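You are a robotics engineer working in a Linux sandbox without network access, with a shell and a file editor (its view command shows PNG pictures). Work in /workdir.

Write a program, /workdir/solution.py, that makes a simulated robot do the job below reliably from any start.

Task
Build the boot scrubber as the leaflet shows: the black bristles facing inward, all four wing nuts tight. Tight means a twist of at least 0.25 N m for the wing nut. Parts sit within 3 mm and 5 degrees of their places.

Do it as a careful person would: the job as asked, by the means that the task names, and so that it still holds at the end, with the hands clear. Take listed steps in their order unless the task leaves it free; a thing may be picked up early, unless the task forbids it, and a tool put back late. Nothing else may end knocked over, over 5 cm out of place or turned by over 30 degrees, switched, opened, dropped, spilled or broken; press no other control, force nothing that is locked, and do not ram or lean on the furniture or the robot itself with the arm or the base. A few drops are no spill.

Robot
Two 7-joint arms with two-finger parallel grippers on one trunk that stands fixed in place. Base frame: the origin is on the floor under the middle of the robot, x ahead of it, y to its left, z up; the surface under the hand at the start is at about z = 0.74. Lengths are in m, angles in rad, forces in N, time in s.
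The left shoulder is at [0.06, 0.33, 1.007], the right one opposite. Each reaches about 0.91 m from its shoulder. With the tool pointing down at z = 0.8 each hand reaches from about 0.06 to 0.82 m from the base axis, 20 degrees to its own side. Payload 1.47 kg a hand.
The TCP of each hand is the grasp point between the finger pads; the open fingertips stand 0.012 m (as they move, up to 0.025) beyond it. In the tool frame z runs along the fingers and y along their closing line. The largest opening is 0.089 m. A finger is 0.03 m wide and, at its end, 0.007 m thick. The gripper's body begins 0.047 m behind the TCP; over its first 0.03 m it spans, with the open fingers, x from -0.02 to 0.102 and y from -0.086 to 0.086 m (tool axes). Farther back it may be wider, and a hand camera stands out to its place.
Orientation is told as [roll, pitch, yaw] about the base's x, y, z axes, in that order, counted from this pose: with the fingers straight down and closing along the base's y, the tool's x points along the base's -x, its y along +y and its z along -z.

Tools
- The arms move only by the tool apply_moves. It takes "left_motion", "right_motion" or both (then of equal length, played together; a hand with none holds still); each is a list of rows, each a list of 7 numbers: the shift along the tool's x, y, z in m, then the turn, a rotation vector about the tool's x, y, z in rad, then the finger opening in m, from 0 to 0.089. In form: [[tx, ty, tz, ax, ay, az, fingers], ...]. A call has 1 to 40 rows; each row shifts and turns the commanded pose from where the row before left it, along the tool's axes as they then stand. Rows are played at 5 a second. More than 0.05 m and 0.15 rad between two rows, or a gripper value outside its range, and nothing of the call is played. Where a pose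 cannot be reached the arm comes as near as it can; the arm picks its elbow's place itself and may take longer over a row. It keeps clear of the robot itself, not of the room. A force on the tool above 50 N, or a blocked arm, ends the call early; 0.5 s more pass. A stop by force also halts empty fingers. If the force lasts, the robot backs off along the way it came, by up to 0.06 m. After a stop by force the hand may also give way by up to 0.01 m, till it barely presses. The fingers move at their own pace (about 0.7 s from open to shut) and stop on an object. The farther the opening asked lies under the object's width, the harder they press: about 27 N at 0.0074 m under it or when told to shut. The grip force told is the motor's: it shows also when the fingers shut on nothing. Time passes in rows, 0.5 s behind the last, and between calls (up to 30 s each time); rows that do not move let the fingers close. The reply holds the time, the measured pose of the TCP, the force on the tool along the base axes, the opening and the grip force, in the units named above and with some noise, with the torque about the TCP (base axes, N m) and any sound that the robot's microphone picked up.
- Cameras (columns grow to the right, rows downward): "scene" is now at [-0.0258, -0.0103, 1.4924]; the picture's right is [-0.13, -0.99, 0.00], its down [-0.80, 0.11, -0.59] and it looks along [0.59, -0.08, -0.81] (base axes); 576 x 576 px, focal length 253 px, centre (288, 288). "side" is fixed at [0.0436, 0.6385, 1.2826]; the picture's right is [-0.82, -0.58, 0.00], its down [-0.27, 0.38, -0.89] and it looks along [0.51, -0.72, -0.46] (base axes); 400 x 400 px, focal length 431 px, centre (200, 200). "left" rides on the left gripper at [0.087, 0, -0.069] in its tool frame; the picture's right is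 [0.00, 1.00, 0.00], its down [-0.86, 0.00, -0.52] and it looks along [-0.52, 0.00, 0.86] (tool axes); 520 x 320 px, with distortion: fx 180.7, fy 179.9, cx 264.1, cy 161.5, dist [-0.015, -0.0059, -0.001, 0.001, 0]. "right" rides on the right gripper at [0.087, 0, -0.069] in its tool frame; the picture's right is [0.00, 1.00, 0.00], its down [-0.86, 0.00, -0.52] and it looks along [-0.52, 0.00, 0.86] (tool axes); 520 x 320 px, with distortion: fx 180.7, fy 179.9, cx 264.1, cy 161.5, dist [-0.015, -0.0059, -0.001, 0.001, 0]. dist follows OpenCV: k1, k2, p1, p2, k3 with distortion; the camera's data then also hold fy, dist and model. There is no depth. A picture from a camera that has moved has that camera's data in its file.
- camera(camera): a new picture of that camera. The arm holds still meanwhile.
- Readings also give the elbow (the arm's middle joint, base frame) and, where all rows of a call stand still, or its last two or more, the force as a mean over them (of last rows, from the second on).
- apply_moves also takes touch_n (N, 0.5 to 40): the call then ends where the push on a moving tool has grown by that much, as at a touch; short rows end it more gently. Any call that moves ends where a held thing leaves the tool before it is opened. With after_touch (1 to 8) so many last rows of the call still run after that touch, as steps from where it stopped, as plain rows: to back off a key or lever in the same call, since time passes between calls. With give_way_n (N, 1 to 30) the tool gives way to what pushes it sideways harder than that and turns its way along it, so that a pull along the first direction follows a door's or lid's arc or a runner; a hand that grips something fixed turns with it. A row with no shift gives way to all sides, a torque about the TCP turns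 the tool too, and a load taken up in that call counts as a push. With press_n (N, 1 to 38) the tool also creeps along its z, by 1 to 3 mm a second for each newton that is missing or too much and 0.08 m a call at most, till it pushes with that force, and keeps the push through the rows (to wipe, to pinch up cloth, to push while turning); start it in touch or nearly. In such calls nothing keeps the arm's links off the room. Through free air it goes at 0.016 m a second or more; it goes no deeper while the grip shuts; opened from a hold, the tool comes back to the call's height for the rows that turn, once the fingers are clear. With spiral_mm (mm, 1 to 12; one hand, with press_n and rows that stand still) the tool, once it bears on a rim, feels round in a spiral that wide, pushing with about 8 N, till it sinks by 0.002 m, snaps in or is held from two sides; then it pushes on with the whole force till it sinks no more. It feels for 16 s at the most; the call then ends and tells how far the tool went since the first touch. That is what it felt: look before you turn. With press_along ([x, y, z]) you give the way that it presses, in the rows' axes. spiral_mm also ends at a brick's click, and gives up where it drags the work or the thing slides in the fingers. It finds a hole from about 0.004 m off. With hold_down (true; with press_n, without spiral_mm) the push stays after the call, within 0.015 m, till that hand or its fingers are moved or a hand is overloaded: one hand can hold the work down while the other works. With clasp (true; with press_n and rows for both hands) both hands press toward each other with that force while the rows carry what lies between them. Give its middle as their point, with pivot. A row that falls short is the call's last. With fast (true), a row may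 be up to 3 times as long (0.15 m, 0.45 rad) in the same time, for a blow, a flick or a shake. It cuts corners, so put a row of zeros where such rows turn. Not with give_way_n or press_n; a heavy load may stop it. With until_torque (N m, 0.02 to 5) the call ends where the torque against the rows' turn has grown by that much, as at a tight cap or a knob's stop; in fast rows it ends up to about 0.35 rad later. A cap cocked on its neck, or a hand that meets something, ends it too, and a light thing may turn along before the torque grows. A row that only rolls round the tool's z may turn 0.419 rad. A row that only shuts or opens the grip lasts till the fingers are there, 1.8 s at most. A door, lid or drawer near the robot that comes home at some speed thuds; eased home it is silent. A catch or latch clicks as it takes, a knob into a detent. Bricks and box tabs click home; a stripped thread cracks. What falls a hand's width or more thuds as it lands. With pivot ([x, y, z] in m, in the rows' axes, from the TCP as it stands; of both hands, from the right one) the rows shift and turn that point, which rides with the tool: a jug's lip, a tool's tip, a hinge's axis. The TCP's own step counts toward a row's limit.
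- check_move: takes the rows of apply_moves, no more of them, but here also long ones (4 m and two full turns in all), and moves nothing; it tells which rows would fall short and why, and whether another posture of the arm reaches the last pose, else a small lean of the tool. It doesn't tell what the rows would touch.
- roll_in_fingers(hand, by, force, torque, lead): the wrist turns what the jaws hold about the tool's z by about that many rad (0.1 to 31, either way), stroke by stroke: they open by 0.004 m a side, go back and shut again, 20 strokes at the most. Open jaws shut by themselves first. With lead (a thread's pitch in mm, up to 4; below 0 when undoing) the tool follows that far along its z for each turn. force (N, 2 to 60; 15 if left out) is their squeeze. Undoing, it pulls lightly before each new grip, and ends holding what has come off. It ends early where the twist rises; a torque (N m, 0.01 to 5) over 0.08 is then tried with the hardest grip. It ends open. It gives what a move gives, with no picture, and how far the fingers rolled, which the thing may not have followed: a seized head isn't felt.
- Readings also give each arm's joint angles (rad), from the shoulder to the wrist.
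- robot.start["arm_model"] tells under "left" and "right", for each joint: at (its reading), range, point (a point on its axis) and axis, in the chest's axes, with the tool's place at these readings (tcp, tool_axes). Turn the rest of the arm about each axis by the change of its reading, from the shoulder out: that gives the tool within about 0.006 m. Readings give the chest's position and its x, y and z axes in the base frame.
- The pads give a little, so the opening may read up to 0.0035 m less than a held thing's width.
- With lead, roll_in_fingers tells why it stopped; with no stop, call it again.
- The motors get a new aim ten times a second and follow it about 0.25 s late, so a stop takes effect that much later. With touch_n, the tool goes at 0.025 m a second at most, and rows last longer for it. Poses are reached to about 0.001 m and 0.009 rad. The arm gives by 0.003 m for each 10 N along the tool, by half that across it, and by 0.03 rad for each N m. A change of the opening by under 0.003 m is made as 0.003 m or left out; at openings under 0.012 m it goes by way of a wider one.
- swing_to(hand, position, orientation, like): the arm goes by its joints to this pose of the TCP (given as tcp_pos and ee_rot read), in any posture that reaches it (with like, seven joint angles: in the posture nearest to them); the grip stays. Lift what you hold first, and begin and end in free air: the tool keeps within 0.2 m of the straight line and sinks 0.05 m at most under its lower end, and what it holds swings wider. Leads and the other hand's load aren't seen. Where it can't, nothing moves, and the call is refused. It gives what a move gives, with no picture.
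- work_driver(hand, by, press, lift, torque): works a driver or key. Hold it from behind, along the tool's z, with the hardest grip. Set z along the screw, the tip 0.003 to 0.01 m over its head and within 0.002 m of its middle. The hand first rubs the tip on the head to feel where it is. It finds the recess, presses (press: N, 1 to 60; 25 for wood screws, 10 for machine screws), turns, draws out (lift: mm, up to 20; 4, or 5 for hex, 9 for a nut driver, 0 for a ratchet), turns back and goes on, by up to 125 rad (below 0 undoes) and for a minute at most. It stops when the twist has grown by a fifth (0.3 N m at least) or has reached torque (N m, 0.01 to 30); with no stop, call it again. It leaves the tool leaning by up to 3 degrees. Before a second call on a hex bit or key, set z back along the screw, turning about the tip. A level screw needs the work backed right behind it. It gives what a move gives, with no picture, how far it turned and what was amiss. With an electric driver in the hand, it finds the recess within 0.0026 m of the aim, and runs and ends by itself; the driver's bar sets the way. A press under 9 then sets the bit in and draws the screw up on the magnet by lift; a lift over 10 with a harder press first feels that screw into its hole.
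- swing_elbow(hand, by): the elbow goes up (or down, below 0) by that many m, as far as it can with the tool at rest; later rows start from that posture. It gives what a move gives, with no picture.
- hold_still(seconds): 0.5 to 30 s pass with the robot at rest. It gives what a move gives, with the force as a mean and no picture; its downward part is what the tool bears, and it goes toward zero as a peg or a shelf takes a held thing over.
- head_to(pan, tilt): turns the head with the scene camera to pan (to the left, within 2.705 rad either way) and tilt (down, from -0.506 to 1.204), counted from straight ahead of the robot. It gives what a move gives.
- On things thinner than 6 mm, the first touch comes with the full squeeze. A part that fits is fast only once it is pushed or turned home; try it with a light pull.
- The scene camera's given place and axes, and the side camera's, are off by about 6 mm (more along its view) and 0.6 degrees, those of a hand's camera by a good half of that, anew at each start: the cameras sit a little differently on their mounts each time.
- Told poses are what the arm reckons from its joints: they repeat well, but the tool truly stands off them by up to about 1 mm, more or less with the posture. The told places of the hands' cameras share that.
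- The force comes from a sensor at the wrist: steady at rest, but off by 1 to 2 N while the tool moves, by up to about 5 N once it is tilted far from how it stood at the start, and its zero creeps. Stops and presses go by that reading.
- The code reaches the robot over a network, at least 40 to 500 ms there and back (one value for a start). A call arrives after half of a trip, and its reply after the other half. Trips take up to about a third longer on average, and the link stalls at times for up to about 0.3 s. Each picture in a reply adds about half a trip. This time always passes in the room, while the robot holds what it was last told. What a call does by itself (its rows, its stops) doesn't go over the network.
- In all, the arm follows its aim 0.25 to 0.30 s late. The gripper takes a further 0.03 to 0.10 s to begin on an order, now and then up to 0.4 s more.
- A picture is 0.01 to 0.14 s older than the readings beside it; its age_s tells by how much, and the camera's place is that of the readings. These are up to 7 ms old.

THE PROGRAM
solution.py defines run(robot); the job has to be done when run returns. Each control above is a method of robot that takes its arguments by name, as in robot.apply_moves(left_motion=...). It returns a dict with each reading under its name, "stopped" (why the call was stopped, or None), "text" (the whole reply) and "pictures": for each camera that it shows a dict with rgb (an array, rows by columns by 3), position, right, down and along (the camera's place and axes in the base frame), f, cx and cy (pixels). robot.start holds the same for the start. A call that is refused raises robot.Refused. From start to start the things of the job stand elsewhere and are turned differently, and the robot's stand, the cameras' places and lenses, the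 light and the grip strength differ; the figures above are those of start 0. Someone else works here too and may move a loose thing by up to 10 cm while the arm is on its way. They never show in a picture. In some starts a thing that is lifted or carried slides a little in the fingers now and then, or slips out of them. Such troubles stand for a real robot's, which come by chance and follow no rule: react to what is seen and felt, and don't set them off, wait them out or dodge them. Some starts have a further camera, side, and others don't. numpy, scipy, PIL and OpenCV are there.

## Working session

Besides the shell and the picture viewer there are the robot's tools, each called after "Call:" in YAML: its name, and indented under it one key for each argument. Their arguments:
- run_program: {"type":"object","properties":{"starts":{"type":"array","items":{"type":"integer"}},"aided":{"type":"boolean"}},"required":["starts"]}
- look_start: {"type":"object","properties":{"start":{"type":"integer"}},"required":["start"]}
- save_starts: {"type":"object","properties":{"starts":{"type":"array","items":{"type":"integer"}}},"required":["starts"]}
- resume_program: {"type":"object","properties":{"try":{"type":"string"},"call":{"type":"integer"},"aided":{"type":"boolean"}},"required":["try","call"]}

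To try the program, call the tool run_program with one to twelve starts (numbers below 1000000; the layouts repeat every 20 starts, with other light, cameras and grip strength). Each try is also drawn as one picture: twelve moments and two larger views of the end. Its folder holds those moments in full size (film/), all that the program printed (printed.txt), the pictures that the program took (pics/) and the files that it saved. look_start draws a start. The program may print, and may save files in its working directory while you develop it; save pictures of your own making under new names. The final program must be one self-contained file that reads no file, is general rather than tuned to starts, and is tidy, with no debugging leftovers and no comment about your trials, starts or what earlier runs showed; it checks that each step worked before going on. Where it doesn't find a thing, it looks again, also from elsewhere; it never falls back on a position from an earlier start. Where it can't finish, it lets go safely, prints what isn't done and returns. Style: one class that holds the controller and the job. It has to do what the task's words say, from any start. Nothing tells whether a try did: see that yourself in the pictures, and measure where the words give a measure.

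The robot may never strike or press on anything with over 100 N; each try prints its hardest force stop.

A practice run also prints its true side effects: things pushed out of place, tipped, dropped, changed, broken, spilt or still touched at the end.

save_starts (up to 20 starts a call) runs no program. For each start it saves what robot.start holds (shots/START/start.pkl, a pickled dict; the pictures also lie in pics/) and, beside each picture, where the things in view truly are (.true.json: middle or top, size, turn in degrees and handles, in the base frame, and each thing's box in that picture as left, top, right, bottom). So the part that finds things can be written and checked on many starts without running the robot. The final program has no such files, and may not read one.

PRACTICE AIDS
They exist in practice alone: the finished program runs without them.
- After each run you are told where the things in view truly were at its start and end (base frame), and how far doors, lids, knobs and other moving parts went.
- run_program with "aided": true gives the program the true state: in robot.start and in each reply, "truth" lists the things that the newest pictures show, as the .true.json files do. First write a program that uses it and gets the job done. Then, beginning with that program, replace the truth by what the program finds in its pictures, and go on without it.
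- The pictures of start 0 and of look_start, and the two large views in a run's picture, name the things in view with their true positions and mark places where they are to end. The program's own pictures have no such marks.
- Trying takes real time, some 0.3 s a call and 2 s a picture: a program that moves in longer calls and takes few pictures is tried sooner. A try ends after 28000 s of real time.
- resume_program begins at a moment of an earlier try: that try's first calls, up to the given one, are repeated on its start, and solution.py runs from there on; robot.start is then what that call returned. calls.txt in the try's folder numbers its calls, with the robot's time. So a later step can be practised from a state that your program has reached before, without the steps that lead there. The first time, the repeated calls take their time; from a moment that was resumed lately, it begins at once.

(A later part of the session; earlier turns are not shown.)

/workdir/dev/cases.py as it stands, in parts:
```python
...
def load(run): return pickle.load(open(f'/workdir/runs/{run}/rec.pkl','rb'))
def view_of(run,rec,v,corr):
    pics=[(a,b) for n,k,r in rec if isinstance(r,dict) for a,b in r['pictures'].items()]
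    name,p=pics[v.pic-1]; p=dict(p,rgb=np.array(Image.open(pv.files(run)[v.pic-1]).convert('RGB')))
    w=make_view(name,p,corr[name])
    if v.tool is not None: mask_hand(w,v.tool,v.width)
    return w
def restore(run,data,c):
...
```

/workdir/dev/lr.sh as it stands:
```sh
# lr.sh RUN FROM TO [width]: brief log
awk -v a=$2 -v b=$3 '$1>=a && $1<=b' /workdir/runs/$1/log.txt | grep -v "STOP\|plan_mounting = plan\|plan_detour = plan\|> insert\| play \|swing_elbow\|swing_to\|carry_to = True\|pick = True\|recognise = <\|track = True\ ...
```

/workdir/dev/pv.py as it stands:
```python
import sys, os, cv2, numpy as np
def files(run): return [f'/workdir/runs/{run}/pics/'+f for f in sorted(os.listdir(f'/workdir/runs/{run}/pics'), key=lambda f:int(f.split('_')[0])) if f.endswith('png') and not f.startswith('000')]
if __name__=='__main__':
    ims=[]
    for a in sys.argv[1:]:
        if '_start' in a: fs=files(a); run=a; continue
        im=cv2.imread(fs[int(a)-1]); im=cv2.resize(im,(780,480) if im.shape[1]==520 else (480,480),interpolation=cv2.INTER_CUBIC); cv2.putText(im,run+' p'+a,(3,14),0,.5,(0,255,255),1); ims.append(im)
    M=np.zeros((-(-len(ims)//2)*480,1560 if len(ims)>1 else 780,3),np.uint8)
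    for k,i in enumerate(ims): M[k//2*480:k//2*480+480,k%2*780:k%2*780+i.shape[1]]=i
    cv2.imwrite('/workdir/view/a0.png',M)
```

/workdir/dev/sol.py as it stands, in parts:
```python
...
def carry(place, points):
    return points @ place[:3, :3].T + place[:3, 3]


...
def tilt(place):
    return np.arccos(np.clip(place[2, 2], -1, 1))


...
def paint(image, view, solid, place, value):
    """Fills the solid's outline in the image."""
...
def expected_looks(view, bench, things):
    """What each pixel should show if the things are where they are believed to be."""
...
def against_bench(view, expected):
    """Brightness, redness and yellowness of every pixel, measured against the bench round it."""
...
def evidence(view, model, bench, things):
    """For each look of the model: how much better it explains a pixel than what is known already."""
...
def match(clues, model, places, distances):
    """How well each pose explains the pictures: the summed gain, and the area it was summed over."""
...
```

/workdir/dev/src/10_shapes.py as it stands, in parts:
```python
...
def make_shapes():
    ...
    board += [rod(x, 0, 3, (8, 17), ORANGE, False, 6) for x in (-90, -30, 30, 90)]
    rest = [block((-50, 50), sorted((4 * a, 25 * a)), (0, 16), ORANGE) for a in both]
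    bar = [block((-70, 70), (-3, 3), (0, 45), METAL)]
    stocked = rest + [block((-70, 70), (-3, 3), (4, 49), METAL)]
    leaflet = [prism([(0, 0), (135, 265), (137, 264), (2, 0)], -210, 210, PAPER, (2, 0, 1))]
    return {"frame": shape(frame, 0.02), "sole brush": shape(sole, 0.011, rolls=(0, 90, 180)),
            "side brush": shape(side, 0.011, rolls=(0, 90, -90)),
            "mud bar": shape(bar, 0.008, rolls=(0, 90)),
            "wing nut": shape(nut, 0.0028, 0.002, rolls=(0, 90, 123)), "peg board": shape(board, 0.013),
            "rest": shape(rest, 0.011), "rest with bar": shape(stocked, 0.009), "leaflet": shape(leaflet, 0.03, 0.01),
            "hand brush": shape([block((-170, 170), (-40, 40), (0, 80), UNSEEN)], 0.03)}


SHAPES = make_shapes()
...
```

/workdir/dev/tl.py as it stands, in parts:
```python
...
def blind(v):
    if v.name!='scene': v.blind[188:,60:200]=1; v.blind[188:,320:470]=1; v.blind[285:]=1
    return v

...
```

```bash
cd /workdir/dev; sh lr.sh 022_start89 57 125 190| grep -v CHECK | head -40; echo ......; sh lr.sh 022_start89 433 900 190| grep -v "CHECK\|plan_mounting = None" | head -120
```

```text
 57 p 20 130 inspect SO<.497 -.000 .752 y173 t0> ERR[0. 0 0.3] tt0
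 57 p 20 130 seat_of = 0 SO<.497 -.000 .752 y173 t0>
 57 p 20 130 mount = None 
 57 p 20 130 > mount SO
 63 p 22 146 inspect SO<.563 .251 .740 y172 t8> ERR[-1 -0 0.4] tt0
 64 p 22 146 PICK plan(left c1 seat1 ax1 w0.044 op0.068 gc0 <.562 .245 .786 y-7 t171> tw3 -> <.503 .060 .798 y-5 t179> tw3.6)
 71 p 24 158 mh SO<.562 .249 .758 y171 t8> hold<.000 .002 -.047 y-0 t0> ERR[-0 -0 -1.2] tt2
 72 p 24 162 SOUND heard: thud
 72 p 24 162 carry_to = False SO<.503 .060 .740 y174 t0>
 72 p 24 162 insert = False SO<.503 .060 .740 y174 t0>
 76 p 26 169 inspect SO<.505 .082 .777 y174 t94> ERR[-0 0 -0.8] tt95
 76 p 26 169 plan_mounting = None SO<.505 .082 .777 y174 t94>
 78 p 26 169 PICK plan(left c9 seatNone ax2 w0.042 op0.066 gc1 <.530 .102 .791 y-6 t167> tw3 -> <.460 .000 .960 y180 t135> tw0.4)
 83 p 27 186 pick = False SO<.505 .082 .778 y174 t94>
 87 p 29 193 inspect SO<.506 .085 .776 y174 t87> ERR[0 3 0.5] tt95
 87 p 29 193 plan_mounting = None SO<.506 .085 .776 y174 t87>
 92 p 29 201 PICK plan(right c9 seatNone ax2 w0.042 op0.066 gc1 <.485 .108 .792 y-6 t168> tw4 -> <.460 .000 .960 y-0 t135> tw3.5)
 101 p 31 221 mh SO<.523 .081 .795 y173 t87> hold<-.038 .020 -.023 y-0 t90> ERR[18 -1 -0.3] tt88
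 101 p 31 221 > pass_on SO<.523 .081 .795 y173 t87> plan(right c9 seatNone ax2 w0.042 op0.066 gc1 <.485 .108 .792 y-6 t168> tw4 -> <.460 .000 .960 y-0 t135> tw3.5)
 103 p 32 227 mh SO<.499 .003 .930 y-171 t44> hold<-.039 .020 -.022 y-0 t90> ERR[18 3. -1.3] tt45
 111 p 32 252 pass_on = namespace(cost=np.float64(3.322470512443807), seat=1, local=array([[-1. , -0. , 0. , 0. ],
 113 p 33 257 mh SO<.483 .062 .804 y173 t0> hold<.059 .000 -.045 y-0 t0> ERR[-0 -0 -0. ] tt0
 115 p 34 261 mh SO<.503 .060 .782 y174 t2> hold<.058 .000 -.040 y-0 t2> ERR[ 0 -0 4.5] tt0
 119 p 34 277 lower = .002 
 119 p 34 277 insert SO<.503 .060 .754 y174 t0> hold<.058 .000 -.040 y-0 t2>
 125 p 36 287 inspect SO<.502 .061 .752 y-5 t2> ERR[-0 -0 0.3] tt0
 125 p 36 287 seat_of = 1 SO<.502 .061 .752 y-5 t2>
 125 p 36 287 mount = None 
 125 p 36 287 > mount B
......
 433 p 83 899 inspect N<.554 -.081 .832 y-86 t0> ERR[ 0 0 -0.3] tt0
 433 p 83 899 seat_of = 2 N<.554 -.081 .832 y-86 t0>
 433 p 83 899 fasten N<.554 -.081 .832 y-86 t0>
 433 p 83 899 mount = None 
 433 p 83 899 > mount N
 437 p 85 910 inspect N<.438 -.407 .739 y-31 t0> ERR[ 0 -0 -0.6] tt0
 439 p 85 910 PICK plan(right c2 seat1 ax0 w0.041 op0.048 gc0 <.438 -.407 .767 y58 t180> tw1 -> <.445 .140 .867 y114 t179> tw2.0)
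 446 p 87 921 mh N<.438 -.406 .760 y-31 t0> hold<-.000 .000 -.027 y90 t0> ERR[-0 0 0.5] tt0
 448 p 87 931 SOUND heard: thud
 448 p 87 931 carry_to = False N<.368 .177 .740 y32 t0>
 448 p 87 931 insert = False N<.368 .177 .740 y32 t0>
 452 p 89 938 inspect N<.321 .141 .748 y-10 t90> ERR[-0 -0 -1. ] tt90
 457 p 89 948 PICK plan(left c4 seatNone ax0 w0.041 op0.055 gc0 <.317 .123 .766 y-100 t168> tw2 -> <.460 .261 .764 y-124 t116> tw0.7)
 465 p 91 964 mh N<.320 .142 .768 y-9 t90> hold<.014 .000 -.021 y-87 t78> ERR[-0 -0 -0.2] tt90
 466 p 91 968 carry_to = False N<.394 .205 .740 y-21 t50>
 466 p 91 968 set_down = None N<.394 .205 .740 y-21 t50>
 470 p 93 976 inspect N<.394 .196 .749 y125 t89> ERR[-1. 0 0.2] tt90
 476 p 93 976 PICK plan(left c6 seatNone ax0 w0.040 op0.054 gc2 <.412 .214 .773 y35 t155> tw3 -> <.445 .264 .769 y-83 t127> tw1.4)
 484 p 94 996 pick = False N<.395 .196 .749 y125 t90>
 489 p 96 1006 inspect N<.389 .193 .753 y126 t97> ERR[ 1 -1 3.6] tt90
 493 p 96 1006 PICK plan(left c6 seatNone ax0 w0.041 op0.055 gc2 <.405 .210 .776 y36 t144> tw3 -> <.446 .263 .769 y-82 t146> tw1.6)
 501 p 97 1026 pick = False N<.392 .198 .751 y125 t95>
 505 p 99 1035 inspect N<.390 .190 .754 y125 t98> ERR[ 1 -2 4.1] tt90
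 509 p 99 1035 PICK plan(left c7 seatNone ax0 w0.041 op0.055 gc2 <.406 .207 .776 y35 t144> tw3 -> <.445 .264 .769 y-81 t144> tw1.6)
 517 p100 1055 pick = False N<.392 .196 .751 y125 t97>
 521 p102 1064 inspect N<.386 .188 .749 y114 t99> ERR[-2 -0 -1.8] tt90
 524 p102 1071 PICK plan(right c28 seatNone ax0 w0.040 op0.054 gc2 <.394 .197 .772 y-155 t155> tw0 -> <.453 .248 .769 y174 t157> tw1.2)
 527 p103 1080 track = False N<.386 .188 .749 y114 t99> ERR[-2 -0 -1.8] tt90
 527 p103 1080 pick = False N<.386 .188 .749 y114 t99>
 532 p105 1090 inspect N<.388 .189 .748 y111 t88> ERR[-0 0 -0.2] tt90
 535 p105 1100 PICK plan(left c26 seatNone ax0 w0.041 op0.055 gc2 <.389 .195 .771 y-159 t164> tw0 -> <.456 .249 .766 y-9 t168> tw3.2)
 544 p106 1118 pick = False N<.387 .190 .748 y111 t88>
 548 p108 1125 inspect N<.400 .186 .748 y119 t93> ERR[-0 0 -0.9] tt90
 549 p108 1125 PICK plan(left c9 seatNone ax0 w0.041 op0.055 gc2 <.417 .202 .771 y-150 t144> tw0 -> <.446 .262 .770 y96 t150> tw4.7)
 558 p109 1144 pick = False N<.400 .186 .748 y120 t93>
 562 p111 1151 inspect N<.394 .187 .753 y118 t124> ERR[-0 0 -0.1] tt124
 562 p111 1151 plan_detour = None N<.394 .187 .753 y118 t124>
 568 p113 1166 inspect N<.377 -.365 .746 y161 t40> ERR[ 0 -0 0.1] tt38
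 571 p113 1166 PICK plan(right c2 seatNone ax1 w0.018 op0.032 gc0 <.393 -.364 .772 y-15 t155> tw3 -> <.450 -.370 .770 y-90 t163> tw4.8)
 579 p115 1185 mh N<.378 -.365 .766 y163 t39> hold<.003 .000 -.030 y-0 t16> ERR[ 0 -0 0.8] tt38
 584 p115 1200 set_down = None N<.449 -.375 .741 y90 t0>
 588 p117 1207 inspect N<.449 -.375 .740 y89 t0> ERR[-0 0 -0.2] tt0
 589 p117 1207 PICK plan(right c1 seat1 ax0 w0.041 op0.055 gc0 <.449 -.375 .768 y-0 t179> tw3 -> <.445 .140 .867 y54 t179> tw3.1)
 597 p119 1219 mh N<.450 -.376 .761 y89 t0> hold<-.000 .000 -.026 y-90 t0> ERR[ 0 -0 0.8] tt0
 598 p119 1222 carry_to = False N<.432 -.327 .740 y96 t0>
 598 p119 1222 insert = False N<.432 -.327 .740 y96 t0>
 602 p121 1229 inspect N<.447 -.370 .740 y87 t0> ERR[-0 0 -0.5] tt0
 603 p121 1229 PICK plan(right c1 seat1 ax0 w0.041 op0.055 gc0 <.447 -.370 .767 y-2 t180> tw3 -> <.445 .140 .867 y54 t179> tw3.1)
 610 p123 1242 mh N<.448 -.370 .760 y88 t0> hold<-.000 .000 -.028 y-90 t0> ERR[ 0 0 -0.3] tt0
 614 p124 1252 mh N<.445 .140 .881 y144 t0> hold<-.000 .000 -.028 y-90 t0> ERR[0 0 0.5] tt0
 616 p125 1255 mh N<.445 .141 .854 y144 t0> hold<-.000 .000 -.028 y-90 t0> ERR[0 0 0. ] tt0
 618 p125 1260 lower = .000 
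 618 p125 1260 insert N<.446 .140 .840 y144 t0> hold<-.000 .000 -.028 y-90 t0>
 625 p127 1271 inspect N<.446 .140 .839 y144 t0> ERR[0. 0 0. ] tt0
 625 p127 1271 seat_of = 1 N<.446 .140 .839 y144 t0>
 625 p127 1271 > tighten right N<.446 .140 .839 y144 t0>
 698 p127 1413 tighten = .480 N<.446 .141 .832 y-55 t0>
 702 p129 1419 inspect N<.446 .140 .831 y-57 t0> ERR[ 0 -0 -0.7] tt0
 702 p129 1419 seat_of = 1 N<.446 .140 .831 y-57 t0>
 702 p129 1419 fasten N<.446 .140 .831 y-57 t0>
 702 p129 1419 mount = None 
 702 p129 1419 > mount N
 710 p132 1444 recognise = None N<.636 -.093 .740 y62 t0>
 714 p134 1452 recognise = None N<.636 -.093 .740 y62 t0>
 714 p134 1452 inspect = False N<.636 -.093 .740 y62 t0> ERR[ 82 -11 -92.5] tt0
 718 p136 1464 recognise = None N<.636 -.093 .740 y63 t0>
 722 p138 1472 recognise = None N<.636 -.093 .740 y63 t0>
 722 p138 1472 inspect = False N<.636 -.093 .740 y63 t0> ERR[ 82 -11 -92.5] tt0
 726 p140 1482 recognise = None N<.470 -.300 .740 y0 t0>
 730 p142 1491 recognise = None N<.470 -.500 .740 y0 t0>
 734 p144 1500 recognise = None N<.290 -.300 .740 y0 t0>
 739 p146 1510 recognise = None N<.290 -.500 .740 y0 t0>
 747 p150 1529 recognise = None N<.694 -.234 .749 y35 t121>
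 755 p154 1545 recognise = None N<.688 -.226 .751 y43 t90>
 755 p154 1545 inspect = False N<.688 -.226 .751 y43 t90> ERR[ 142 -151 -91.6] tt0
 759 p156 1555 recognise = None N<.650 -.500 .740 y0 t0>
 763 p158 1569 recognise = None N<.470 -.100 .740 y0 t0>
 767 p160 1578 recognise = None N<.290 -.100 .740 y0 t0>
 771 p162 1588 recognise = None N<.650 -.100 .740 y0 t0>
 777 p164 1606 recognise = None N<.470 .100 .740 y0 t0>
 781 p166 1615 recognise = None N<.290 .100 .740 y0 t0>
 787 p168 1628 recognise = None N<.650 .100 .740 y0 t0>
 791 p170 1638 recognise = None N<.470 .300 .740 y0 t0>
 796 p172 1648 recognise = None N<.290 .300 .740 y0 t0>
 800 p174 1657 recognise = None N<.650 .300 .740 y0 t0>
 804 p176 1667 recognise = None N<.470 .500 .740 y0 t0>
 808 p178 1675 recognise = None N<.290 .500 .740 y0 t0>
 812 p180 1685 recognise = None N<.650 .500 .740 y0 t0>
 820 p183 1706 inspect N<.394 .187 .753 y119 t123> ERR[ 0 0 -0.6] tt124
 820 p183 1706 plan_detour = None N<.394 .187 .753 y119 t123>
 826 p185 1724 recognise = None N<.633 -.092 .743 y65 t4>
 830 p187 1733 recognise = None N<.633 -.092 .743 y65 t4>
 830 p187 1733 inspect = False N<.633 -.092 .743 y65 t4> ERR[ 79 -11 -89. ] tt0
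 838 p190 1758 recognise = None N<.636 -.093 .740 y63 t0>
 842 p192 1767 recognise = None N<.636 -.093 .740 y63 t0>
 842 p192 1767 inspect = False N<.636 -.093 .740 y63 t0> ERR[ 82 -11 -92.5] tt0
 846 p194 1778 recognise = None N<.636 -.093 .740 y62 t0>
 850 p196 1788 recognise = None N<.636 -.093 .740 y62 t0>
 850 p196 1788 inspect = False N<.636 -.093 .740 y62 t0> ERR[ 82 -11 -92.5] tt0
 854 p198 1797 recognise = None N<.470 -.300 .740 y0 t0>
 858 p200 1805 recognise = None N<.470 -.500 .740 y0 t0>
 862 p202 1814 recognise = None N<.290 -.300 .740 y0 t0>
 866 p204 1824 recognise = None N<.290 -.500 .740 y0 t0>
 871 p206 1838 recognise = None N<.650 -.300 .740 y0 t0>
 875 p208 1848 recognise = None N<.650 -.500 .740 y0 t0>
 879 p210 1857 recognise = None N<.470 -.100 .740 y0 t0>
 883 p212 1867 recognise = None N<.290 -.100 .740 y0 t0>
 887 p214 1880 recognise = None N<.650 -.100 .740 y0 t0>
 897 p218 1908 recognise = None N<.392 .179 .774 y120 t123>
```

```bash
cd /workdir/dev; awk '$1>=470 && $1<=562' ../runs/022_start89/log.txt | grep -v "CHECK\|plan_mounting\|plan_detour\|swing_\|seat_of\|recognise\|track_frame" | sed 's/ cpu.*//; s/wing nut/N/g' | cut -c1-230 | head -70; python pv.py 022_start89 94 95 97 100
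```

```text
 470 p 93    976    track = True  rest<0.3483 0.2955 0.7397 y84.6 t0.3>
 470 p 93    976   inspect = True  N<0.3945 0.1963 0.7492 y125.7 t89.9> ERR[-1.   0.4  0.2] tt90
 476 p 93    976   > pick N<0.3945 0.1963 0.7492 y125.7 t89.9> plan(left c6.2 seatNone ax0 w0.040 op0.054 gc2.1 <0.4122 0.2149 0.7734 y35.7 t155.0> tw3.9 -> <0.4459 0.2648 0.7695 y-83.1 t127.7> tw1.4)
 478 p 94    987    track = True  N<0.3959 0.1969 0.7495 y125.7 t90.6> ERR[0.4 1.  0.4] tt90
 479 p 94    989      play 2 {'touch_n': 6} z0.7800 w0.0538 F [-0.8, 0.7, -0.2] T [-0.1, -0.08, 0.08] tw3.84
 480 p 94    990    STOP stopped in row 5 (left hand): the force on the tool changed by as much as was asked; the commanded pose now lies on the row's line, as far along as th {'touch_n': 4}
 480 p 94    990      play 6 {'touch_n': 4} z0.7711 w0.0538 F [-0.9, 0.6, 0.4] T [-0.09, -0.07, 0.08] tw3.85
 484 p 94    996   pick = False  N<0.3959 0.1969 0.7495 y125.7 t90.6>
 489 p 96   1006    track = True  rest<0.3477 0.2958 0.7394 y84.5 t0.3>
 489 p 96   1006   inspect = True  N<0.3897 0.1931 0.7539 y126.8 t97.0> ERR[ 1.2 -1.9  3.6] tt90
 493 p 96   1006   > pick N<0.3897 0.1931 0.7539 y126.8 t97.0> plan(left c6.8 seatNone ax0 w0.041 op0.055 gc2.8 <0.4052 0.2109 0.7764 y36.8 t144.3> tw3.8 -> <0.4460 0.2636 0.7697 y-82.2 t146.5> tw1.6)
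 495 p 97   1017    track = True  N<0.3922 0.1981 0.7517 y125.9 t95.5> ERR[3.8 3.  1.7] tt90
 496 p 97   1019      play 2 {'touch_n': 6} z0.7821 w0.0550 F [-0.6, 1.0, -0.3] T [-0.15, -0.03, 0.09] tw3.82
 497 p 97   1021    STOP stopped in row 6 (left hand): the force on the tool changed by as much as was asked; the commanded pose now lies on the row's line, as far along as th {'touch_n': 4}
 497 p 97   1021      play 6 {'touch_n': 4} z0.7711 w0.0550 F [-0.9, 1.1, 0.6] T [-0.13, -0.04, 0.11] tw3.83
 501 p 97   1026   pick = False  N<0.3922 0.1981 0.7517 y125.9 t95.5>
 505 p 99   1035    track = True  rest<0.3476 0.2960 0.7392 y84.5 t0.3>
 505 p 99   1035   inspect = True  N<0.3900 0.1901 0.7547 y125.3 t98.6> ERR[ 1.7 -2.2  4.1] tt90
 509 p 99   1035   > pick N<0.3900 0.1901 0.7547 y125.3 t98.6> plan(left c7.4 seatNone ax0 w0.041 op0.055 gc2.8 <0.4061 0.2074 0.7769 y35.3 t144.3> tw3.8 -> <0.4455 0.2640 0.7697 y-81.2 t144.8> tw1.6)
 511 p100   1046    track = True  N<0.3925 0.1961 0.7519 y125.0 t97.4> ERR[4.2 3.8 1.6] tt90
 512 p100   1048      play 2 {'touch_n': 6} z0.7816 w0.0554 F [-0.7, 1.0, 0.0] T [-0.11, -0.06, 0.09] tw3.81
 513 p100   1050    STOP stopped in row 6 (left hand): the force on the tool changed by as much as was asked; the commanded pose now lies on the row's line, as far along as th {'touch_n': 4}
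 513 p100   1050      play 6 {'touch_n': 4} z0.7713 w0.0554 F [-0.8, 1.1, 0.5] T [-0.1, -0.05, 0.11] tw3.82
 517 p100   1055   pick = False  N<0.3925 0.1961 0.7519 y125.0 t97.4>
 521 p102   1064    track = True  rest<0.3474 0.2959 0.7391 y84.4 t0.3>
 521 p102   1064   inspect = True  N<0.3862 0.1886 0.7490 y114.2 t99.7> ERR[-2.2 -0.5 -1.8] tt90
 524 p102   1071   > pick N<0.3862 0.1886 0.7490 y114.2 t99.7> plan(right c28.7 seatNone ax0 w0.040 op0.054 gc2.6 <0.3948 0.1971 0.7728 y-155.8 t155.0> tw0.8 -> <0.4530 0.2489 0.7692 y174.2 t157.1> tw1.2)
 527 p103   1080    track = False  N<0.3862 0.1886 0.7490 y114.2 t99.7> ERR[-2.2 -0.5 -1.8] tt90
 527 p103   1080   pick = False  N<0.3862 0.1886 0.7490 y114.2 t99.7>
 532 p105   1090    track = True  rest<0.3490 0.2957 0.7389 y84.7 t0.2>
 532 p105   1090   inspect = True  N<0.3880 0.1895 0.7484 y111.0 t88.1> ERR[-0.2  0.3 -0.2] tt90
 535 p105   1100   > pick N<0.3880 0.1895 0.7484 y111.0 t88.1> plan(left c26.3 seatNone ax0 w0.041 op0.055 gc2.4 <0.3891 0.1957 0.7719 y-159.0 t164.6> tw0.7 -> <0.4561 0.2490 0.7669 y-9.0 t168.5> tw3.2)
 537 p106   1106    track = True  N<0.3879 0.1900 0.7483 y111.8 t88.6> ERR[-0.4  0.9 -0.5] tt90
 538 p106   1108      play 2 {'touch_n': 6} z0.7841 w0.0554 F [-1.1, 0.4, -0.1] T [-0.06, -0.14, 0.01] tw0.74
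 539 p106   1110    STOP stopped in row 7 (left hand): the force on the tool changed by as much as was asked; the commanded pose now lies on the row's line, as far along as th {'touch_n': 4}
 539 p106   1110      play 7 {'touch_n': 4} z0.7699 w0.0554 F [-0.7, 1.3, 2.3] T [-0.12, -0.11, 0.0] tw0.74
 544 p106   1118   pick = False  N<0.3879 0.1900 0.7483 y111.8 t88.6>
 548 p108   1125    track = True  rest<0.3482 0.2959 0.7392 y84.6 t0.3>
 548 p108   1125   inspect = True  N<0.4007 0.1864 0.7487 y119.8 t93.0> ERR[-0.2  0.5 -0.9] tt90
 549 p108   1125   > pick N<0.4007 0.1864 0.7487 y119.8 t93.0> plan(left c9.3 seatNone ax0 w0.041 op0.055 gc2.8 <0.4179 0.2022 0.7718 y-150.2 t144.3> tw0.6 -> <0.4465 0.2625 0.7704 y96.7 t150.6> tw4.7)
 551 p109   1134    track = True  N<0.4008 0.1861 0.7487 y120.2 t93.7> ERR[-0.1  0.3 -1. ] tt90
 552 p109   1135      play 2 {'touch_n': 6} z0.7791 w0.0550 F [-0.8, 1.1, -0.3] T [-0.16, -0.06, 0.12] tw0.62
 554 p109   1138    STOP stopped in row 5 (left hand): the force on the tool changed by as much as was asked; the commanded pose now lies on the row's line, as far along as th {'touch_n': 4}
 554 p109   1138      play 6 {'touch_n': 4} z0.7712 w0.0550 F [-1.5, 2.3, 0.9] T [-0.18, -0.07, 0.12] tw0.63
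 558 p109   1144   pick = False  N<0.4008 0.1861 0.7487 y120.2 t93.7>
 562 p111   1151    track = True  rest<0.3476 0.2965 0.7389 y85.1 t0.2>
 562 p111   1151   inspect = True  N<0.3943 0.1871 0.7538 y118.7 t124.5> ERR[-0.1  0.2 -0.1] tt124
```

View /workdir/view/a0.png

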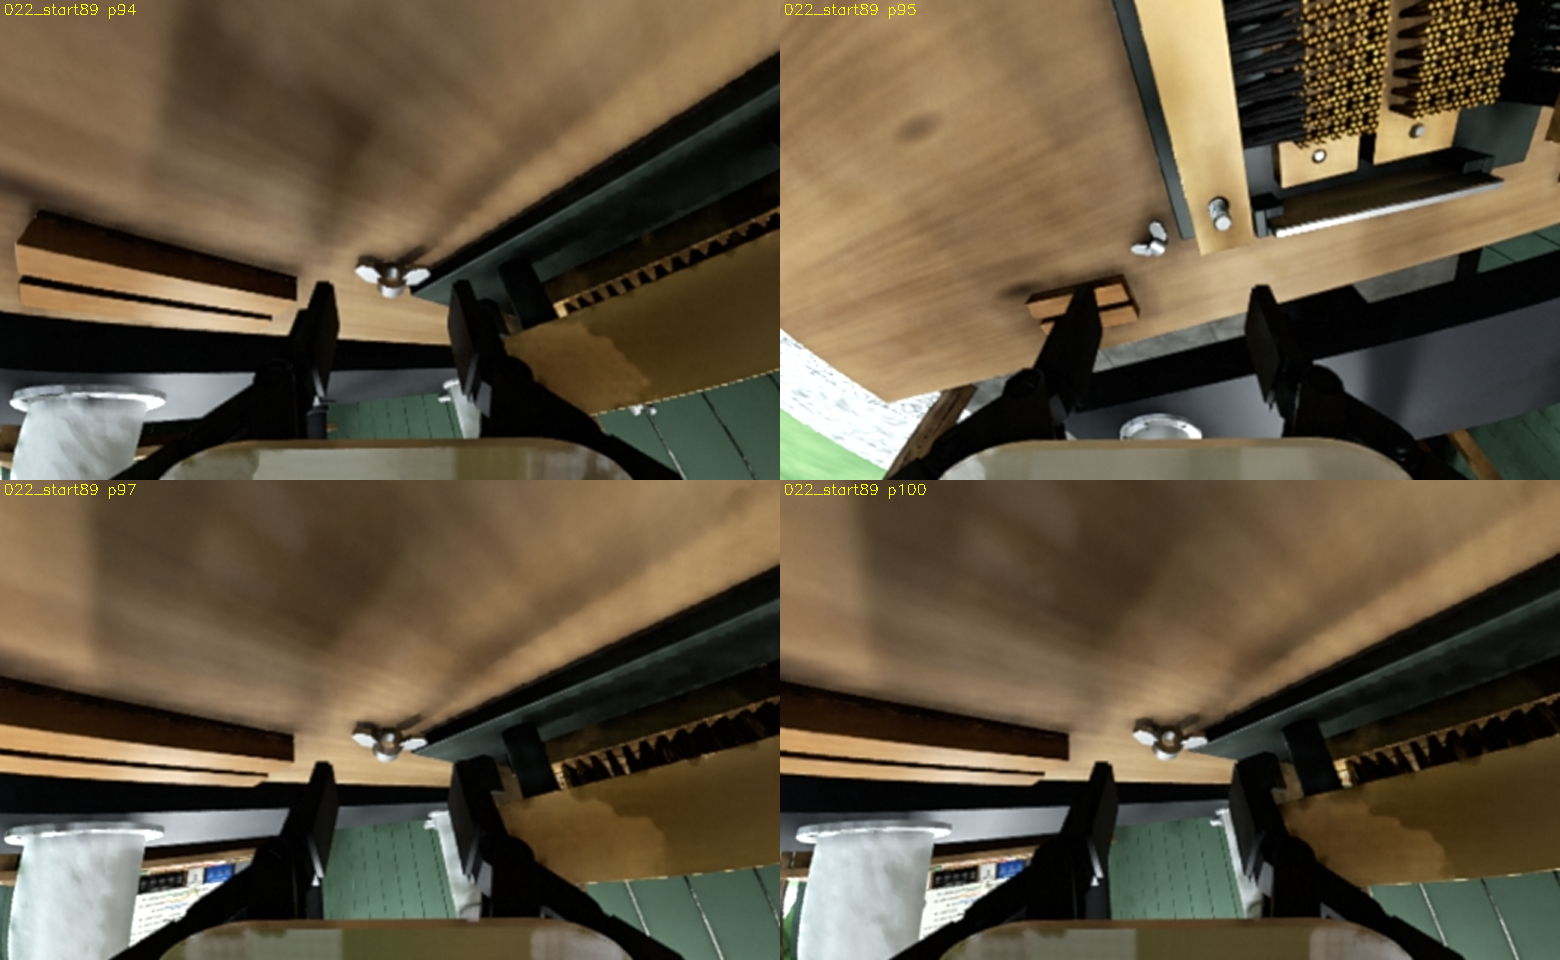

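```bash
cd /workdir/dev; cat rc.py; python rc.py 022_start89 460 467 left;  python rc.py 022_start89 479 484 left; python rc.py 022_start89 496 501 left; python rc.py 022_start89 538 544 left; python rc.py 022_start89 552 558 left; python rc.py 022_start89 445 449 right;  python rc.py 022_start89 594 598 right
```

```text
import pickle,sys
from types import SimpleNamespace as Record
st,rec,cases=pickle.load(open(f'/workdir/runs/{sys.argv[1]}/rec.pkl','rb'))
a,b=int(sys.argv[2]),int(sys.argv[3]); h=sys.argv[4]
for i in range(a-1,b):
    n,k,r=rec[i]
    m=k.get(h+'_motion')
    d=f"{len(m)}x{[round(x,4) for x in m[-1]]}" if m else ''
    print(i+1,n[:5],d,{a:b for a,b in k.items() if 'motion' not in a},*( [r.get('t'),'yaw',r.get(h+'_ee_rot',[0,0,0])[2],'T',r.get(h+'_wrist_torque'),'w',r.get(h+'_width'),'g',r.get(h+'_grip_force'),(r.get('stopped') or '')[:60]] if isinstance(r,dict) else [r]))
460 apply 3x[0.0, 0.0, 0.0, 0.0, 0.0, 0.0, 0.055] {'touch_n': 6} 957.2 yaw 1.409 T [-0.05, -0.09, -0.03] w 0.0554 g 0.2 
461 apply 9x[0.0, 0.0, 0.0, 0.0, 0.0, 0.0, 0.055] {'touch_n': 4} 959.4 yaw 1.419 T [-0.07, -0.04, -0.03] w 0.0558 g 1.0 stopped in row 8 (left hand): the force on the tool changed 
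462 apply 2x[0.0, 0.0, 0.0, 0.0, 0.0, 0.0, 0.055] {} 960.5 yaw 1.408 T [-0.06, -0.08, -0.02] w 0.0554 g 0.0 
463 apply 1x[0, 0, 0, 0, 0, 0, 0.0] {} 962.4 yaw 1.408 T [-0.06, -0.09, -0.02] w 0.041 g 27.8 
464 apply 5x[0.0, 0.0, 0.0, 0.0, 0.0, 0.0, 0.0] {} 964.1 yaw 1.408 T [-0.07, -0.12, -0.04] w 0.041 g 28.0 
465 camer  {'camera': 'left'} None yaw 0 T None w None g None 
466 apply 28x[0.0, 0.0, 0.0, 0.0, 0.0, 0.0, 0.0] {} 968.3 yaw 1.183 T [-0.12, -0.07, 0.09] w 0.0 g 22.4 stopped in row 15 (left hand): the held thing left the tool;
467 apply 15x[0.0, 0.0, 0.0, 0.0, 0.0, 0.0, 0.07] {} 972.1 yaw 1.253 T [-0.07, -0.09, 0.01] w 0.0698 g 0.0 
479 apply 2x[0.0, 0.0, 0.0, 0.0, 0.0, 0.0, 0.0539] {'touch_n': 6} 988.8 yaw -2.526 T [-0.1, -0.08, 0.08] w 0.0538 g 0.0 
480 apply 6x[0.0, 0.0, 0.0, 0.0, 0.0, 0.0, 0.0539] {'touch_n': 4} 990.5 yaw -2.522 T [-0.09, -0.07, 0.08] w 0.0538 g 0.0 stopped in row 5 (left hand): the force on the tool changed 
481 apply 2x[0.0, 0.0, 0.0, 0.0, 0.0, 0.0, 0.0539] {} 991.7 yaw -2.522 T [-0.1, -0.09, 0.08] w 0.0538 g 0.0 
482 apply 1x[0, 0, 0, 0, 0, 0, 0.0] {} 993.0 yaw -2.52 T [-0.13, -0.05, 0.07] w 0.0 g 22.6 
483 apply 1x[0, 0, 0, 0, 0, 0, 0.0539] {} 994.4 yaw -2.52 T [-0.1, -0.07, 0.08] w 0.0534 g 0.0 
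484 apply 3x[0.0, 0.0, 0.0, 0.0, 0.0, 0.0, 0.0539] {} 995.7 yaw -2.52 T [-0.12, -0.08, 0.06] w 0.0534 g 0.1 
496 apply 2x[0.0, 0.0, 0.0, 0.0, 0.0, 0.0, 0.055] {'touch_n': 6} 1019.1 yaw -2.511 T [-0.15, -0.03, 0.09] w 0.055 g 0.0 
497 apply 6x[0.0, 0.0, 0.0, 0.0, 0.0, 0.0, 0.055] {'touch_n': 4} 1021.1 yaw -2.513 T [-0.13, -0.04, 0.11] w 0.055 g 0.0 stopped in row 6 (left hand): the force on the tool changed 
498 apply 2x[0.0, 0.0, 0.0, 0.0, 0.0, 0.0, 0.055] {} 1022.2 yaw -2.513 T [-0.15, -0.07, 0.11] w 0.055 g 0.0 
499 apply 1x[0, 0, 0, 0, 0, 0, 0.0] {} 1023.6 yaw -2.513 T [-0.15, -0.06, 0.1] w 0.0 g 22.5 
500 apply 1x[0, 0, 0, 0, 0, 0, 0.055] {} 1024.9 yaw -2.513 T [-0.14, -0.08, 0.1] w 0.0554 g 0.2 
501 apply 3x[0.0, 0.0, 0.0, 0.0, 0.0, 0.0, 0.055] {} 1026.3 yaw -2.513 T [-0.15, -0.05, 0.11] w 0.0554 g 0.1 
538 apply 2x[0.0, 0.0, 0.0, 0.0, 0.0, 0.0, 0.055] {'touch_n': 6} 1108.1 yaw 0.38 T [-0.06, -0.14, 0.01] w 0.0554 g 0.0 
539 apply 7x[0.0, 0.0, 0.0, 0.0, 0.0, 0.0, 0.055] {'touch_n': 4} 1110.2 yaw 0.38 T [-0.12, -0.11, 0.0] w 0.0554 g 0.6 stopped in row 7 (left hand): the force on the tool changed 
540 apply 2x[0.0, 0.0, 0.0, 0.0, 0.0, 0.0, 0.055] {} 1111.3 yaw 0.38 T [-0.06, -0.14, -0.01] w 0.0554 g 0.0 
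541 apply 2x[0.0, 0.0, 0.0, 0.0, 0.0, 0.0, 0.055] {} 1112.6 yaw 0.379 T [-0.08, -0.16, 0.0] w 0.0554 g 0.0 
542 apply 1x[0, 0, 0, 0, 0, 0, 0.0] {} 1113.9 yaw 0.381 T [0.0, 0.02, -0.01] w 0.0059 g 24.6 
543 apply 1x[0, 0, 0, 0, 0, 0, 0.055] {} 1116.3 yaw 0.381 T [-0.05, -0.13, -0.01] w 0.055 g 0.2 
544 apply 3x[0.0, 0.0, 0.0, 0.0, 0.0, 0.0, 0.055] {} 1117.7 yaw 0.377 T [-0.04, -0.17, 0.0] w 0.055 g 0.1 
552 apply 2x[0.0, 0.0, 0.0, 0.0, 0.0, 0.0, 0.055] {'touch_n': 6} 1135.2 yaw 0.527 T [-0.16, -0.06, 0.12] w 0.055 g 0.0 
553 apply 2x[0.0, 0.0, 0.0, 0.0, 0.0, 0.0, 0.055] {} 1136.5 yaw 0.525 T [-0.15, -0.06, 0.12] w 0.0554 g 0.1 
554 apply 6x[0.0, 0.0, 0.0, 0.0, 0.0, 0.0, 0.055] {'touch_n': 4} 1138.3 yaw 0.531 T [-0.18, -0.07, 0.12] w 0.055 g 0.1 stopped in row 5 (left hand): the force on the tool changed 
555 apply 2x[0.0, 0.0, 0.0, 0.0, 0.0, 0.0, 0.055] {} 1139.4 yaw 0.517 T [-0.15, -0.03, 0.1] w 0.0554 g 0.1 
556 apply 1x[0, 0, 0, 0, 0, 0, 0.0] {} 1141.0 yaw 0.517 T [-0.18, -0.03, 0.12] w 0.0 g 22.4 
557 apply 1x[0, 0, 0, 0, 0, 0, 0.055] {} 1142.3 yaw 0.517 T [-0.16, -0.05, 0.11] w 0.055 g 0.0 
558 apply 3x[0.0, 0.0, 0.0, 0.0, 0.0, 0.0, 0.055] {} 1143.7 yaw 0.517 T [-0.15, -0.05, 0.11] w 0.055 g 0.1 
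445 apply 5x[0.0, 0.0, 0.0, 0.0, 0.0, 0.0, 0.0] {} 921.4 yaw -2.124 T [0.02, 0.11, -0.01] w 0.041 g 27.8 
446 camer  {'camera': 'right'} None yaw 0 T None w None g None 
447 apply 19x[0.0, 0.0, 0.0, 0.0, 0.0, 0.0, 0.0] {} 928.0 yaw -1.327 T [0.03, 0.11, -0.01] w 0.041 g 27.4 
448 apply 14x[0.0, 0.0, 0.0, 0.0, 0.0, 0.0, 0.0] {} 931.2 yaw -1.007 T [0.04, 0.05, -0.01] w 0.0 g 21.7 stopped in row 13 (right hand): the held thing left the tool
449 apply 5x[0.0, 0.0, 0.0, 0.0, 0.0, 0.0, 0.07] {} 933.0 yaw -0.998 T [0.02, 0.1, 0.0] w 0.0698 g 0.2 
594 apply 5x[0.0, 0.0, 0.0, 0.0, 0.0, 0.0, 0.055] {'touch_n': 6} 1215.2 yaw 3.124 T [-0.02, 0.04, -0.02] w 0.055 g 0.0 
595 apply 1x[0, 0, 0, 0, 0, 0, 0.0] {} 1217.1 yaw 3.124 T [-0.03, 0.01, -0.01] w 0.041 g 27.8 
596 apply 5x[0.0, 0.0, 0.0, 0.0, 0.0, 0.0, 0.0] {} 1218.9 yaw 3.124 T [-0.03, 0.02, -0.02] w 0.041 g 27.5 
597 camer  {'camera': 'right'} None yaw 0 T None w None g None 
598 apply 18x[0.0, 0.0, 0.0, 0.0, 0.0, 0.0, 0.0] {} 1221.5 yaw -3.026 T [0.0, -0.01, -0.02] w 0.0 g 19.7 stopped in row 7 (right hand): the held thing left the tool;
```

```bash
cd /workdir/runs; for d in 01[2-8]* 022*; do [ -f $d/log.txt ] || continue; n=$(grep -c "pick = True" $d/log.txt); s=$(grep "left the tool" $d/log.txt | grep -vc until_torque); c=$(grep "carry_to = False" $d/log.txt | awk '{for(i=1;i<=NF;i++) if($i=="False"){printf "%s ", substr($(i+1),1,4)}}'); f=$(grep -c "pick = False" $d/log.txt); echo -n "$d p$n f$f s$s $c| "; done; echo
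```

```text
012_start0 p9 f0 s0 | 012_start12 p9 f1 s3 | 012_start17 p5 f2 s0 | 012_start2 p14 f5 s3 side | 012_start3 p6 f0 s1 | 012_start5 p9 f1 s0 | 012_start7 p10 f3 s0 | 012_start8 p6 f0 s0 | 013_start10 p0 f0 s0 | 013_start11 p6 f0 s0 | 013_start15 p7 f0 s0 | 013_start4 p8 f0 s0 | 013_start6 p5 f0 s0 | 013_start9 p9 f0 s0 | 014_start40 p16 f4 s3 sole side side | 014_start43 p18 f2 s3 sole side side | 014_start45 p27 f5 s0 | 014_start48 p9 f2 s0 | 015_start41 p8 f20 s22 | 015_start44 p11 f1 s2 | 015_start46 p9 f1 s2 | 015_start49 p10 f1 s4 | 015_start50 p10 f1 s1 | 015_start51 p5 f19 s1 | 015_start53 p11 f0 s2 sole mud | 015_start54 p10 f0 s2 | 015_start55 p28 f0 s2 wing wing | 015_start56 p9 f0 s4 | 015_start58 p4 f17 s1 sole | 015_start59 p9 f0 s0 | 016_start10 p0 f0 s0 | 017_start41 p9 f1 s6 | 017_start46 p11 f0 s2 | 017_start50 p11 f2 s2 sole | 017_start51 p10 f1 s4 | 017_start55 p11 f0 s3 sole | 017_start58 p19 f20 s4 mud side side wing wing | 018_start61 p9 f0 s0 | 018_start62 p9 f1 s1 | 018_start63 p9 f0 s6 | 018_start65 p9 f0 s0 | 018_start67 p9 f0 s1 | 018_start70 p10 f0 s3 | 018_start75 p11 f1 s1 | 018_start77 p9 f0 s0 | 018_start78 p10 f4 s2 wing | 022_start80 p10 f30 s5 sole side wing | 022_start84 p13 f0 s2 sole wing | 022_start86 p11 f0 s4 | 022_start88 p9 f0 s2 | 022_start89 p13 f14 s5 sole wing wing wing | 022_start90 p10 f1 s0 | 022_start92 p9 f1 s2 | 022_start93 p9 f0 s0 | 022_start94 p11 f0 s3 side | 022_start96 p11 f0 s3 side | 022_start98 p12 f2 s4 side side wing | 022_start99 p12 f1 s3 side wing | 
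```

```bash
cd /workdir/dev; cat > t_drop.py <<'E'
import re,glob,numpy as np
for f in sorted(glob.glob('/workdir/runs/01[5-9]*/log.txt')+glob.glob('/workdir/runs/02*/log.txt')):
    L=open(f).read().split('\n'); fr=None
    def loc(l,kind='wing nut'):
        m=re.search(kind+r'<(\S+) (\S+) (\S+) y(\S+) t(\S+)>',l); x,y,z,a,t=map(float,m.groups())
        c,s=np.cos(fr[3]),np.sin(fr[3]); dx,dy=x-fr[0],y-fr[1]
        return f'({1e3*(c*dx+s*dy):.0f},{1e3*(-s*dx+c*dy):.0f},{1e3*(z-.74):.0f}) t{t:.0f}'
    for i,l in enumerate(L):
        m=re.search(r'frame<(\S+) (\S+) (\S+) y(\S+) t',l)
        if m: fr=[*map(float,m.groups())]; fr[3]=np.radians(fr[3])
        if ('carry_to = False' in l or ('insert = False' in l and 'carry_to = False' not in L[i-1])) and 'wing nut' in l:
            nx=next((q for q in L[i:] if 'inspect =' in q),None)
            print(f.split('/')[3],l.split()[0],'carry' if 'carry' in l else 'insert',loc(l),'->',nx and ('True' in nx, loc(nx), re.search(r'ERR\[.*?\]',nx)[0] if 'ERR' in nx else ''))
E
python t_drop.py
```

```text
015_start55 506 carry (-48,-289,0) t94 -> (True, '(-64,-272,-1) t0', 'ERR[-0.2 -0.4 -1.3]')
015_start55 520 carry (-13,-122,0) t0 -> (False, '(-13,-122,0) t0', 'ERR[ 49.9 -20.5 -92.5]')
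017_start58 570 carry (81,-414,0) t1 -> (True, '(128,-508,21) t179', 'ERR[ 0.2  0.6 -0.7]')
017_start58 594 carry (122,-505,0) t153 -> (True, '(60,-444,8) t90', 'ERR[ 0.1  0.8 -1.3]')
017_start58 723 insert (64,104,141) t0 -> (True, '(-66,186,1) t0', 'ERR[-0.2 -0.3  0.3]')
017_start58 752 insert (65,105,118) t0 -> (True, '(-67,188,1) t0', 'ERR[ 0.9 -0.3  0.9]')
017_start58 774 insert (65,105,141) t0 -> (True, '(-67,190,1) t0', 'ERR[ 0.3 -0.3  0.4]')
018_start78 632 carry (-35,198,0) t1 -> (False, '(-35,198,0) t1', 'ERR[ -0.6 118.7 -10.5]')Traceback (most recent call last):
  File "/workdir/dev/t_drop.py", line 13, in <module>
    print(f.split('/')[3],l.split()[0],'carry' if 'carry' in l else 'insert',loc(l),'->',nx and ('True' in nx, loc(nx), re.search(r'ERR\[.*?\]',nx)[0] if 'ERR' in nx else ''))
                                                                             ~~~^^^
  File "/workdir/dev/t_drop.py", line 6, in loc
    c,s=np.cos(fr[3]),np.sin(fr[3]); dx,dy=x-fr[0],y-fr[1]
               ~~^^^
TypeError: 'NoneType' object is not subscriptable
```

```bash
cd /workdir/dev; sed -i "s/if ('carry_to = False' in l or/if fr and ('carry_to = False' in l or/" t_drop.py; python t_drop.py | tail -n +9
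```

```text
019_start65 153 insert (-1,134,0) t0 -> (False, '(-1,134,0) t0', 'ERR[ -2.1 164.8 -54.5]')
019_start65 331 insert (2,136,0) t0 -> (True, '(-6,19,64) t91', 'ERR[0.9 0.5 0.6]')
019_start65 358 carry (-1,-203,0) t30 -> (True, '(29,-186,9) t91', 'ERR[ 0.4  0.1 -0.5]')
019_start65 403 carry (35,-204,0) t121 -> (True, '(2,-157,0) t0', 'ERR[ 0.5  0.3 -0.5]')
019_start65 551 insert (-1,135,0) t1 -> (True, '(-25,59,61) t40', 'ERR[ 3.2 -0.8 10.9]')
020_start65 179 insert (-146,134,0) t0 -> (False, '(-146,134,0) t0', 'ERR[-80.4  30.1 -92.5]')
020_start65 323 insert (-144,134,0) t0 -> (False, '(-144,134,0) t0', 'ERR[-79.8  29.5 -92.5]')
020_start65 628 insert (-146,135,0) t0 -> (False, '(-146,135,0) t0', 'ERR[-81.6  28.9 -92.5]')
021_start63 134 insert (-65,-105,141) t0 -> (True, '(-0,-328,1) t0', 'ERR[ 0.3 -0.1 -0.1]')
022_start80 214 carry (-395,79,0) t0 -> (True, '(-428,65,-0) t0', 'ERR[ 0.1 -0.6 -0.7]')
022_start84 328 carry (-56,-409,0) t96 -> (True, '(-62,-422,9) t94', 'ERR[-0.1 -0.5 -0.5]')
022_start89 448 carry (-145,134,0) t0 -> (True, '(-189,94,8) t90', 'ERR[-0.8 -0.6 -1. ]')
022_start89 466 carry (-122,164,0) t50 -> (True, '(-121,155,9) t90', 'ERR[-1.   0.4  0.2]')
022_start89 598 carry (-31,-362,0) t0 -> (True, '(-11,-404,0) t0', 'ERR[-0.1  0.1 -0.5]')
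022_start98 558 carry (-108,-451,0) t0 -> (True, '(-156,-440,18) t129', 'ERR[-24.8 -74.8  -2.6]')
022_start99 320 carry (60,-279,0) t0 -> (True, '(-6,-387,11) t100', 'ERR[-0.8  0.1 -0.2]')
```

```bash
cd /workdir/dev; sed -i 's/name,p=pics\[v.pic-1\]; p=dict(p,rgb=np.array(Image.open(pv.files(run)\[v.pic-1\])/name,p=pics[v.pic-1]; F=pv.files(run); p=dict(p,rgb=np.array(Image.open(F[v.pic-1+len(F)-len(pics)])/' cases.py; cat > t_ph.py <<'E'
from cases import *
import glob,os
out=[]
for run in sys.argv[1:]:
    data=load(run); k=0
    for c in data[2]:
        if c['name']!='recognise' or c.get('result') is None or c['args'][1].kind!='wing nut': continue
        place=c['result']; mid=carry(place,SHAPES['wing nut'].middle)
        tr=[o for o in c['truth'] if o['name']=='wing nut']
        err=min([np.linalg.norm(mid-o['centre']) for o in tr] or [1])
        k+=1
        job,(views,thing,radius,guesses)=restore(run,data,c)
        model=SHAPES['wing nut']; others=[o for o in job.things if o is not thing]
        clues=[evidence(v,model,job.bench,others) for v in views]
        d=[np.linalg.norm(v.place[:3,3]-mid) for v in views]
        q=[]
        for cl,dd in zip(clues,d):
            m,a=match([cl],model,place[None],[dd]); q.append(float(m[0]/(a[0]+1e-9)))
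        m,a=match(clues,model,place[None],d)
        fe=[]
        for v in views:
            mask=np.zeros(v.blind.shape,np.uint8)
            for s in model.solids: paint(mask,v,s,place,1)
            mask=(mask>0)&(v.blind==0); t=v.tints
            li,re_,ye=against_bench(v,expected_looks(v,job.bench,others))
            fe.append((int(mask.sum()),float(((re_<0.45)&(li>-0.3))[mask].mean()) if mask.any() else -1, float((ye>0.07)[mask].mean()) if mask.any() else -1))
        out.append((run,c['n'],err,float(np.degrees(tilt(place))),mid[2],float(m[0]/(a[0]+1e-9)),q,fe))
        print(run,c['n'],'err%.0f t%.0f z%.3f Q%.2f'%(err*1e3,out[-1][3],mid[2],out[-1][5]),np.round(q,2),np.round(fe,2).tolist(),flush=True)
E
(python t_ph.py 022_start80 022_start84 022_start98 022_start99 019_start65 018_start78 > ph1.txt 2>&1 &  python t_ph.py 022_start89 022_start86 017_start58 020_start65 022_start88 022_start90 > ph2.txt 2>&1; wait); wc -l ph*.txt; tail -3 ph1.txt ph2.txt
```

```text
  150 ph1.txt
  216 ph2.txt
  366 totaltail: option used in invalid context -- 3
```

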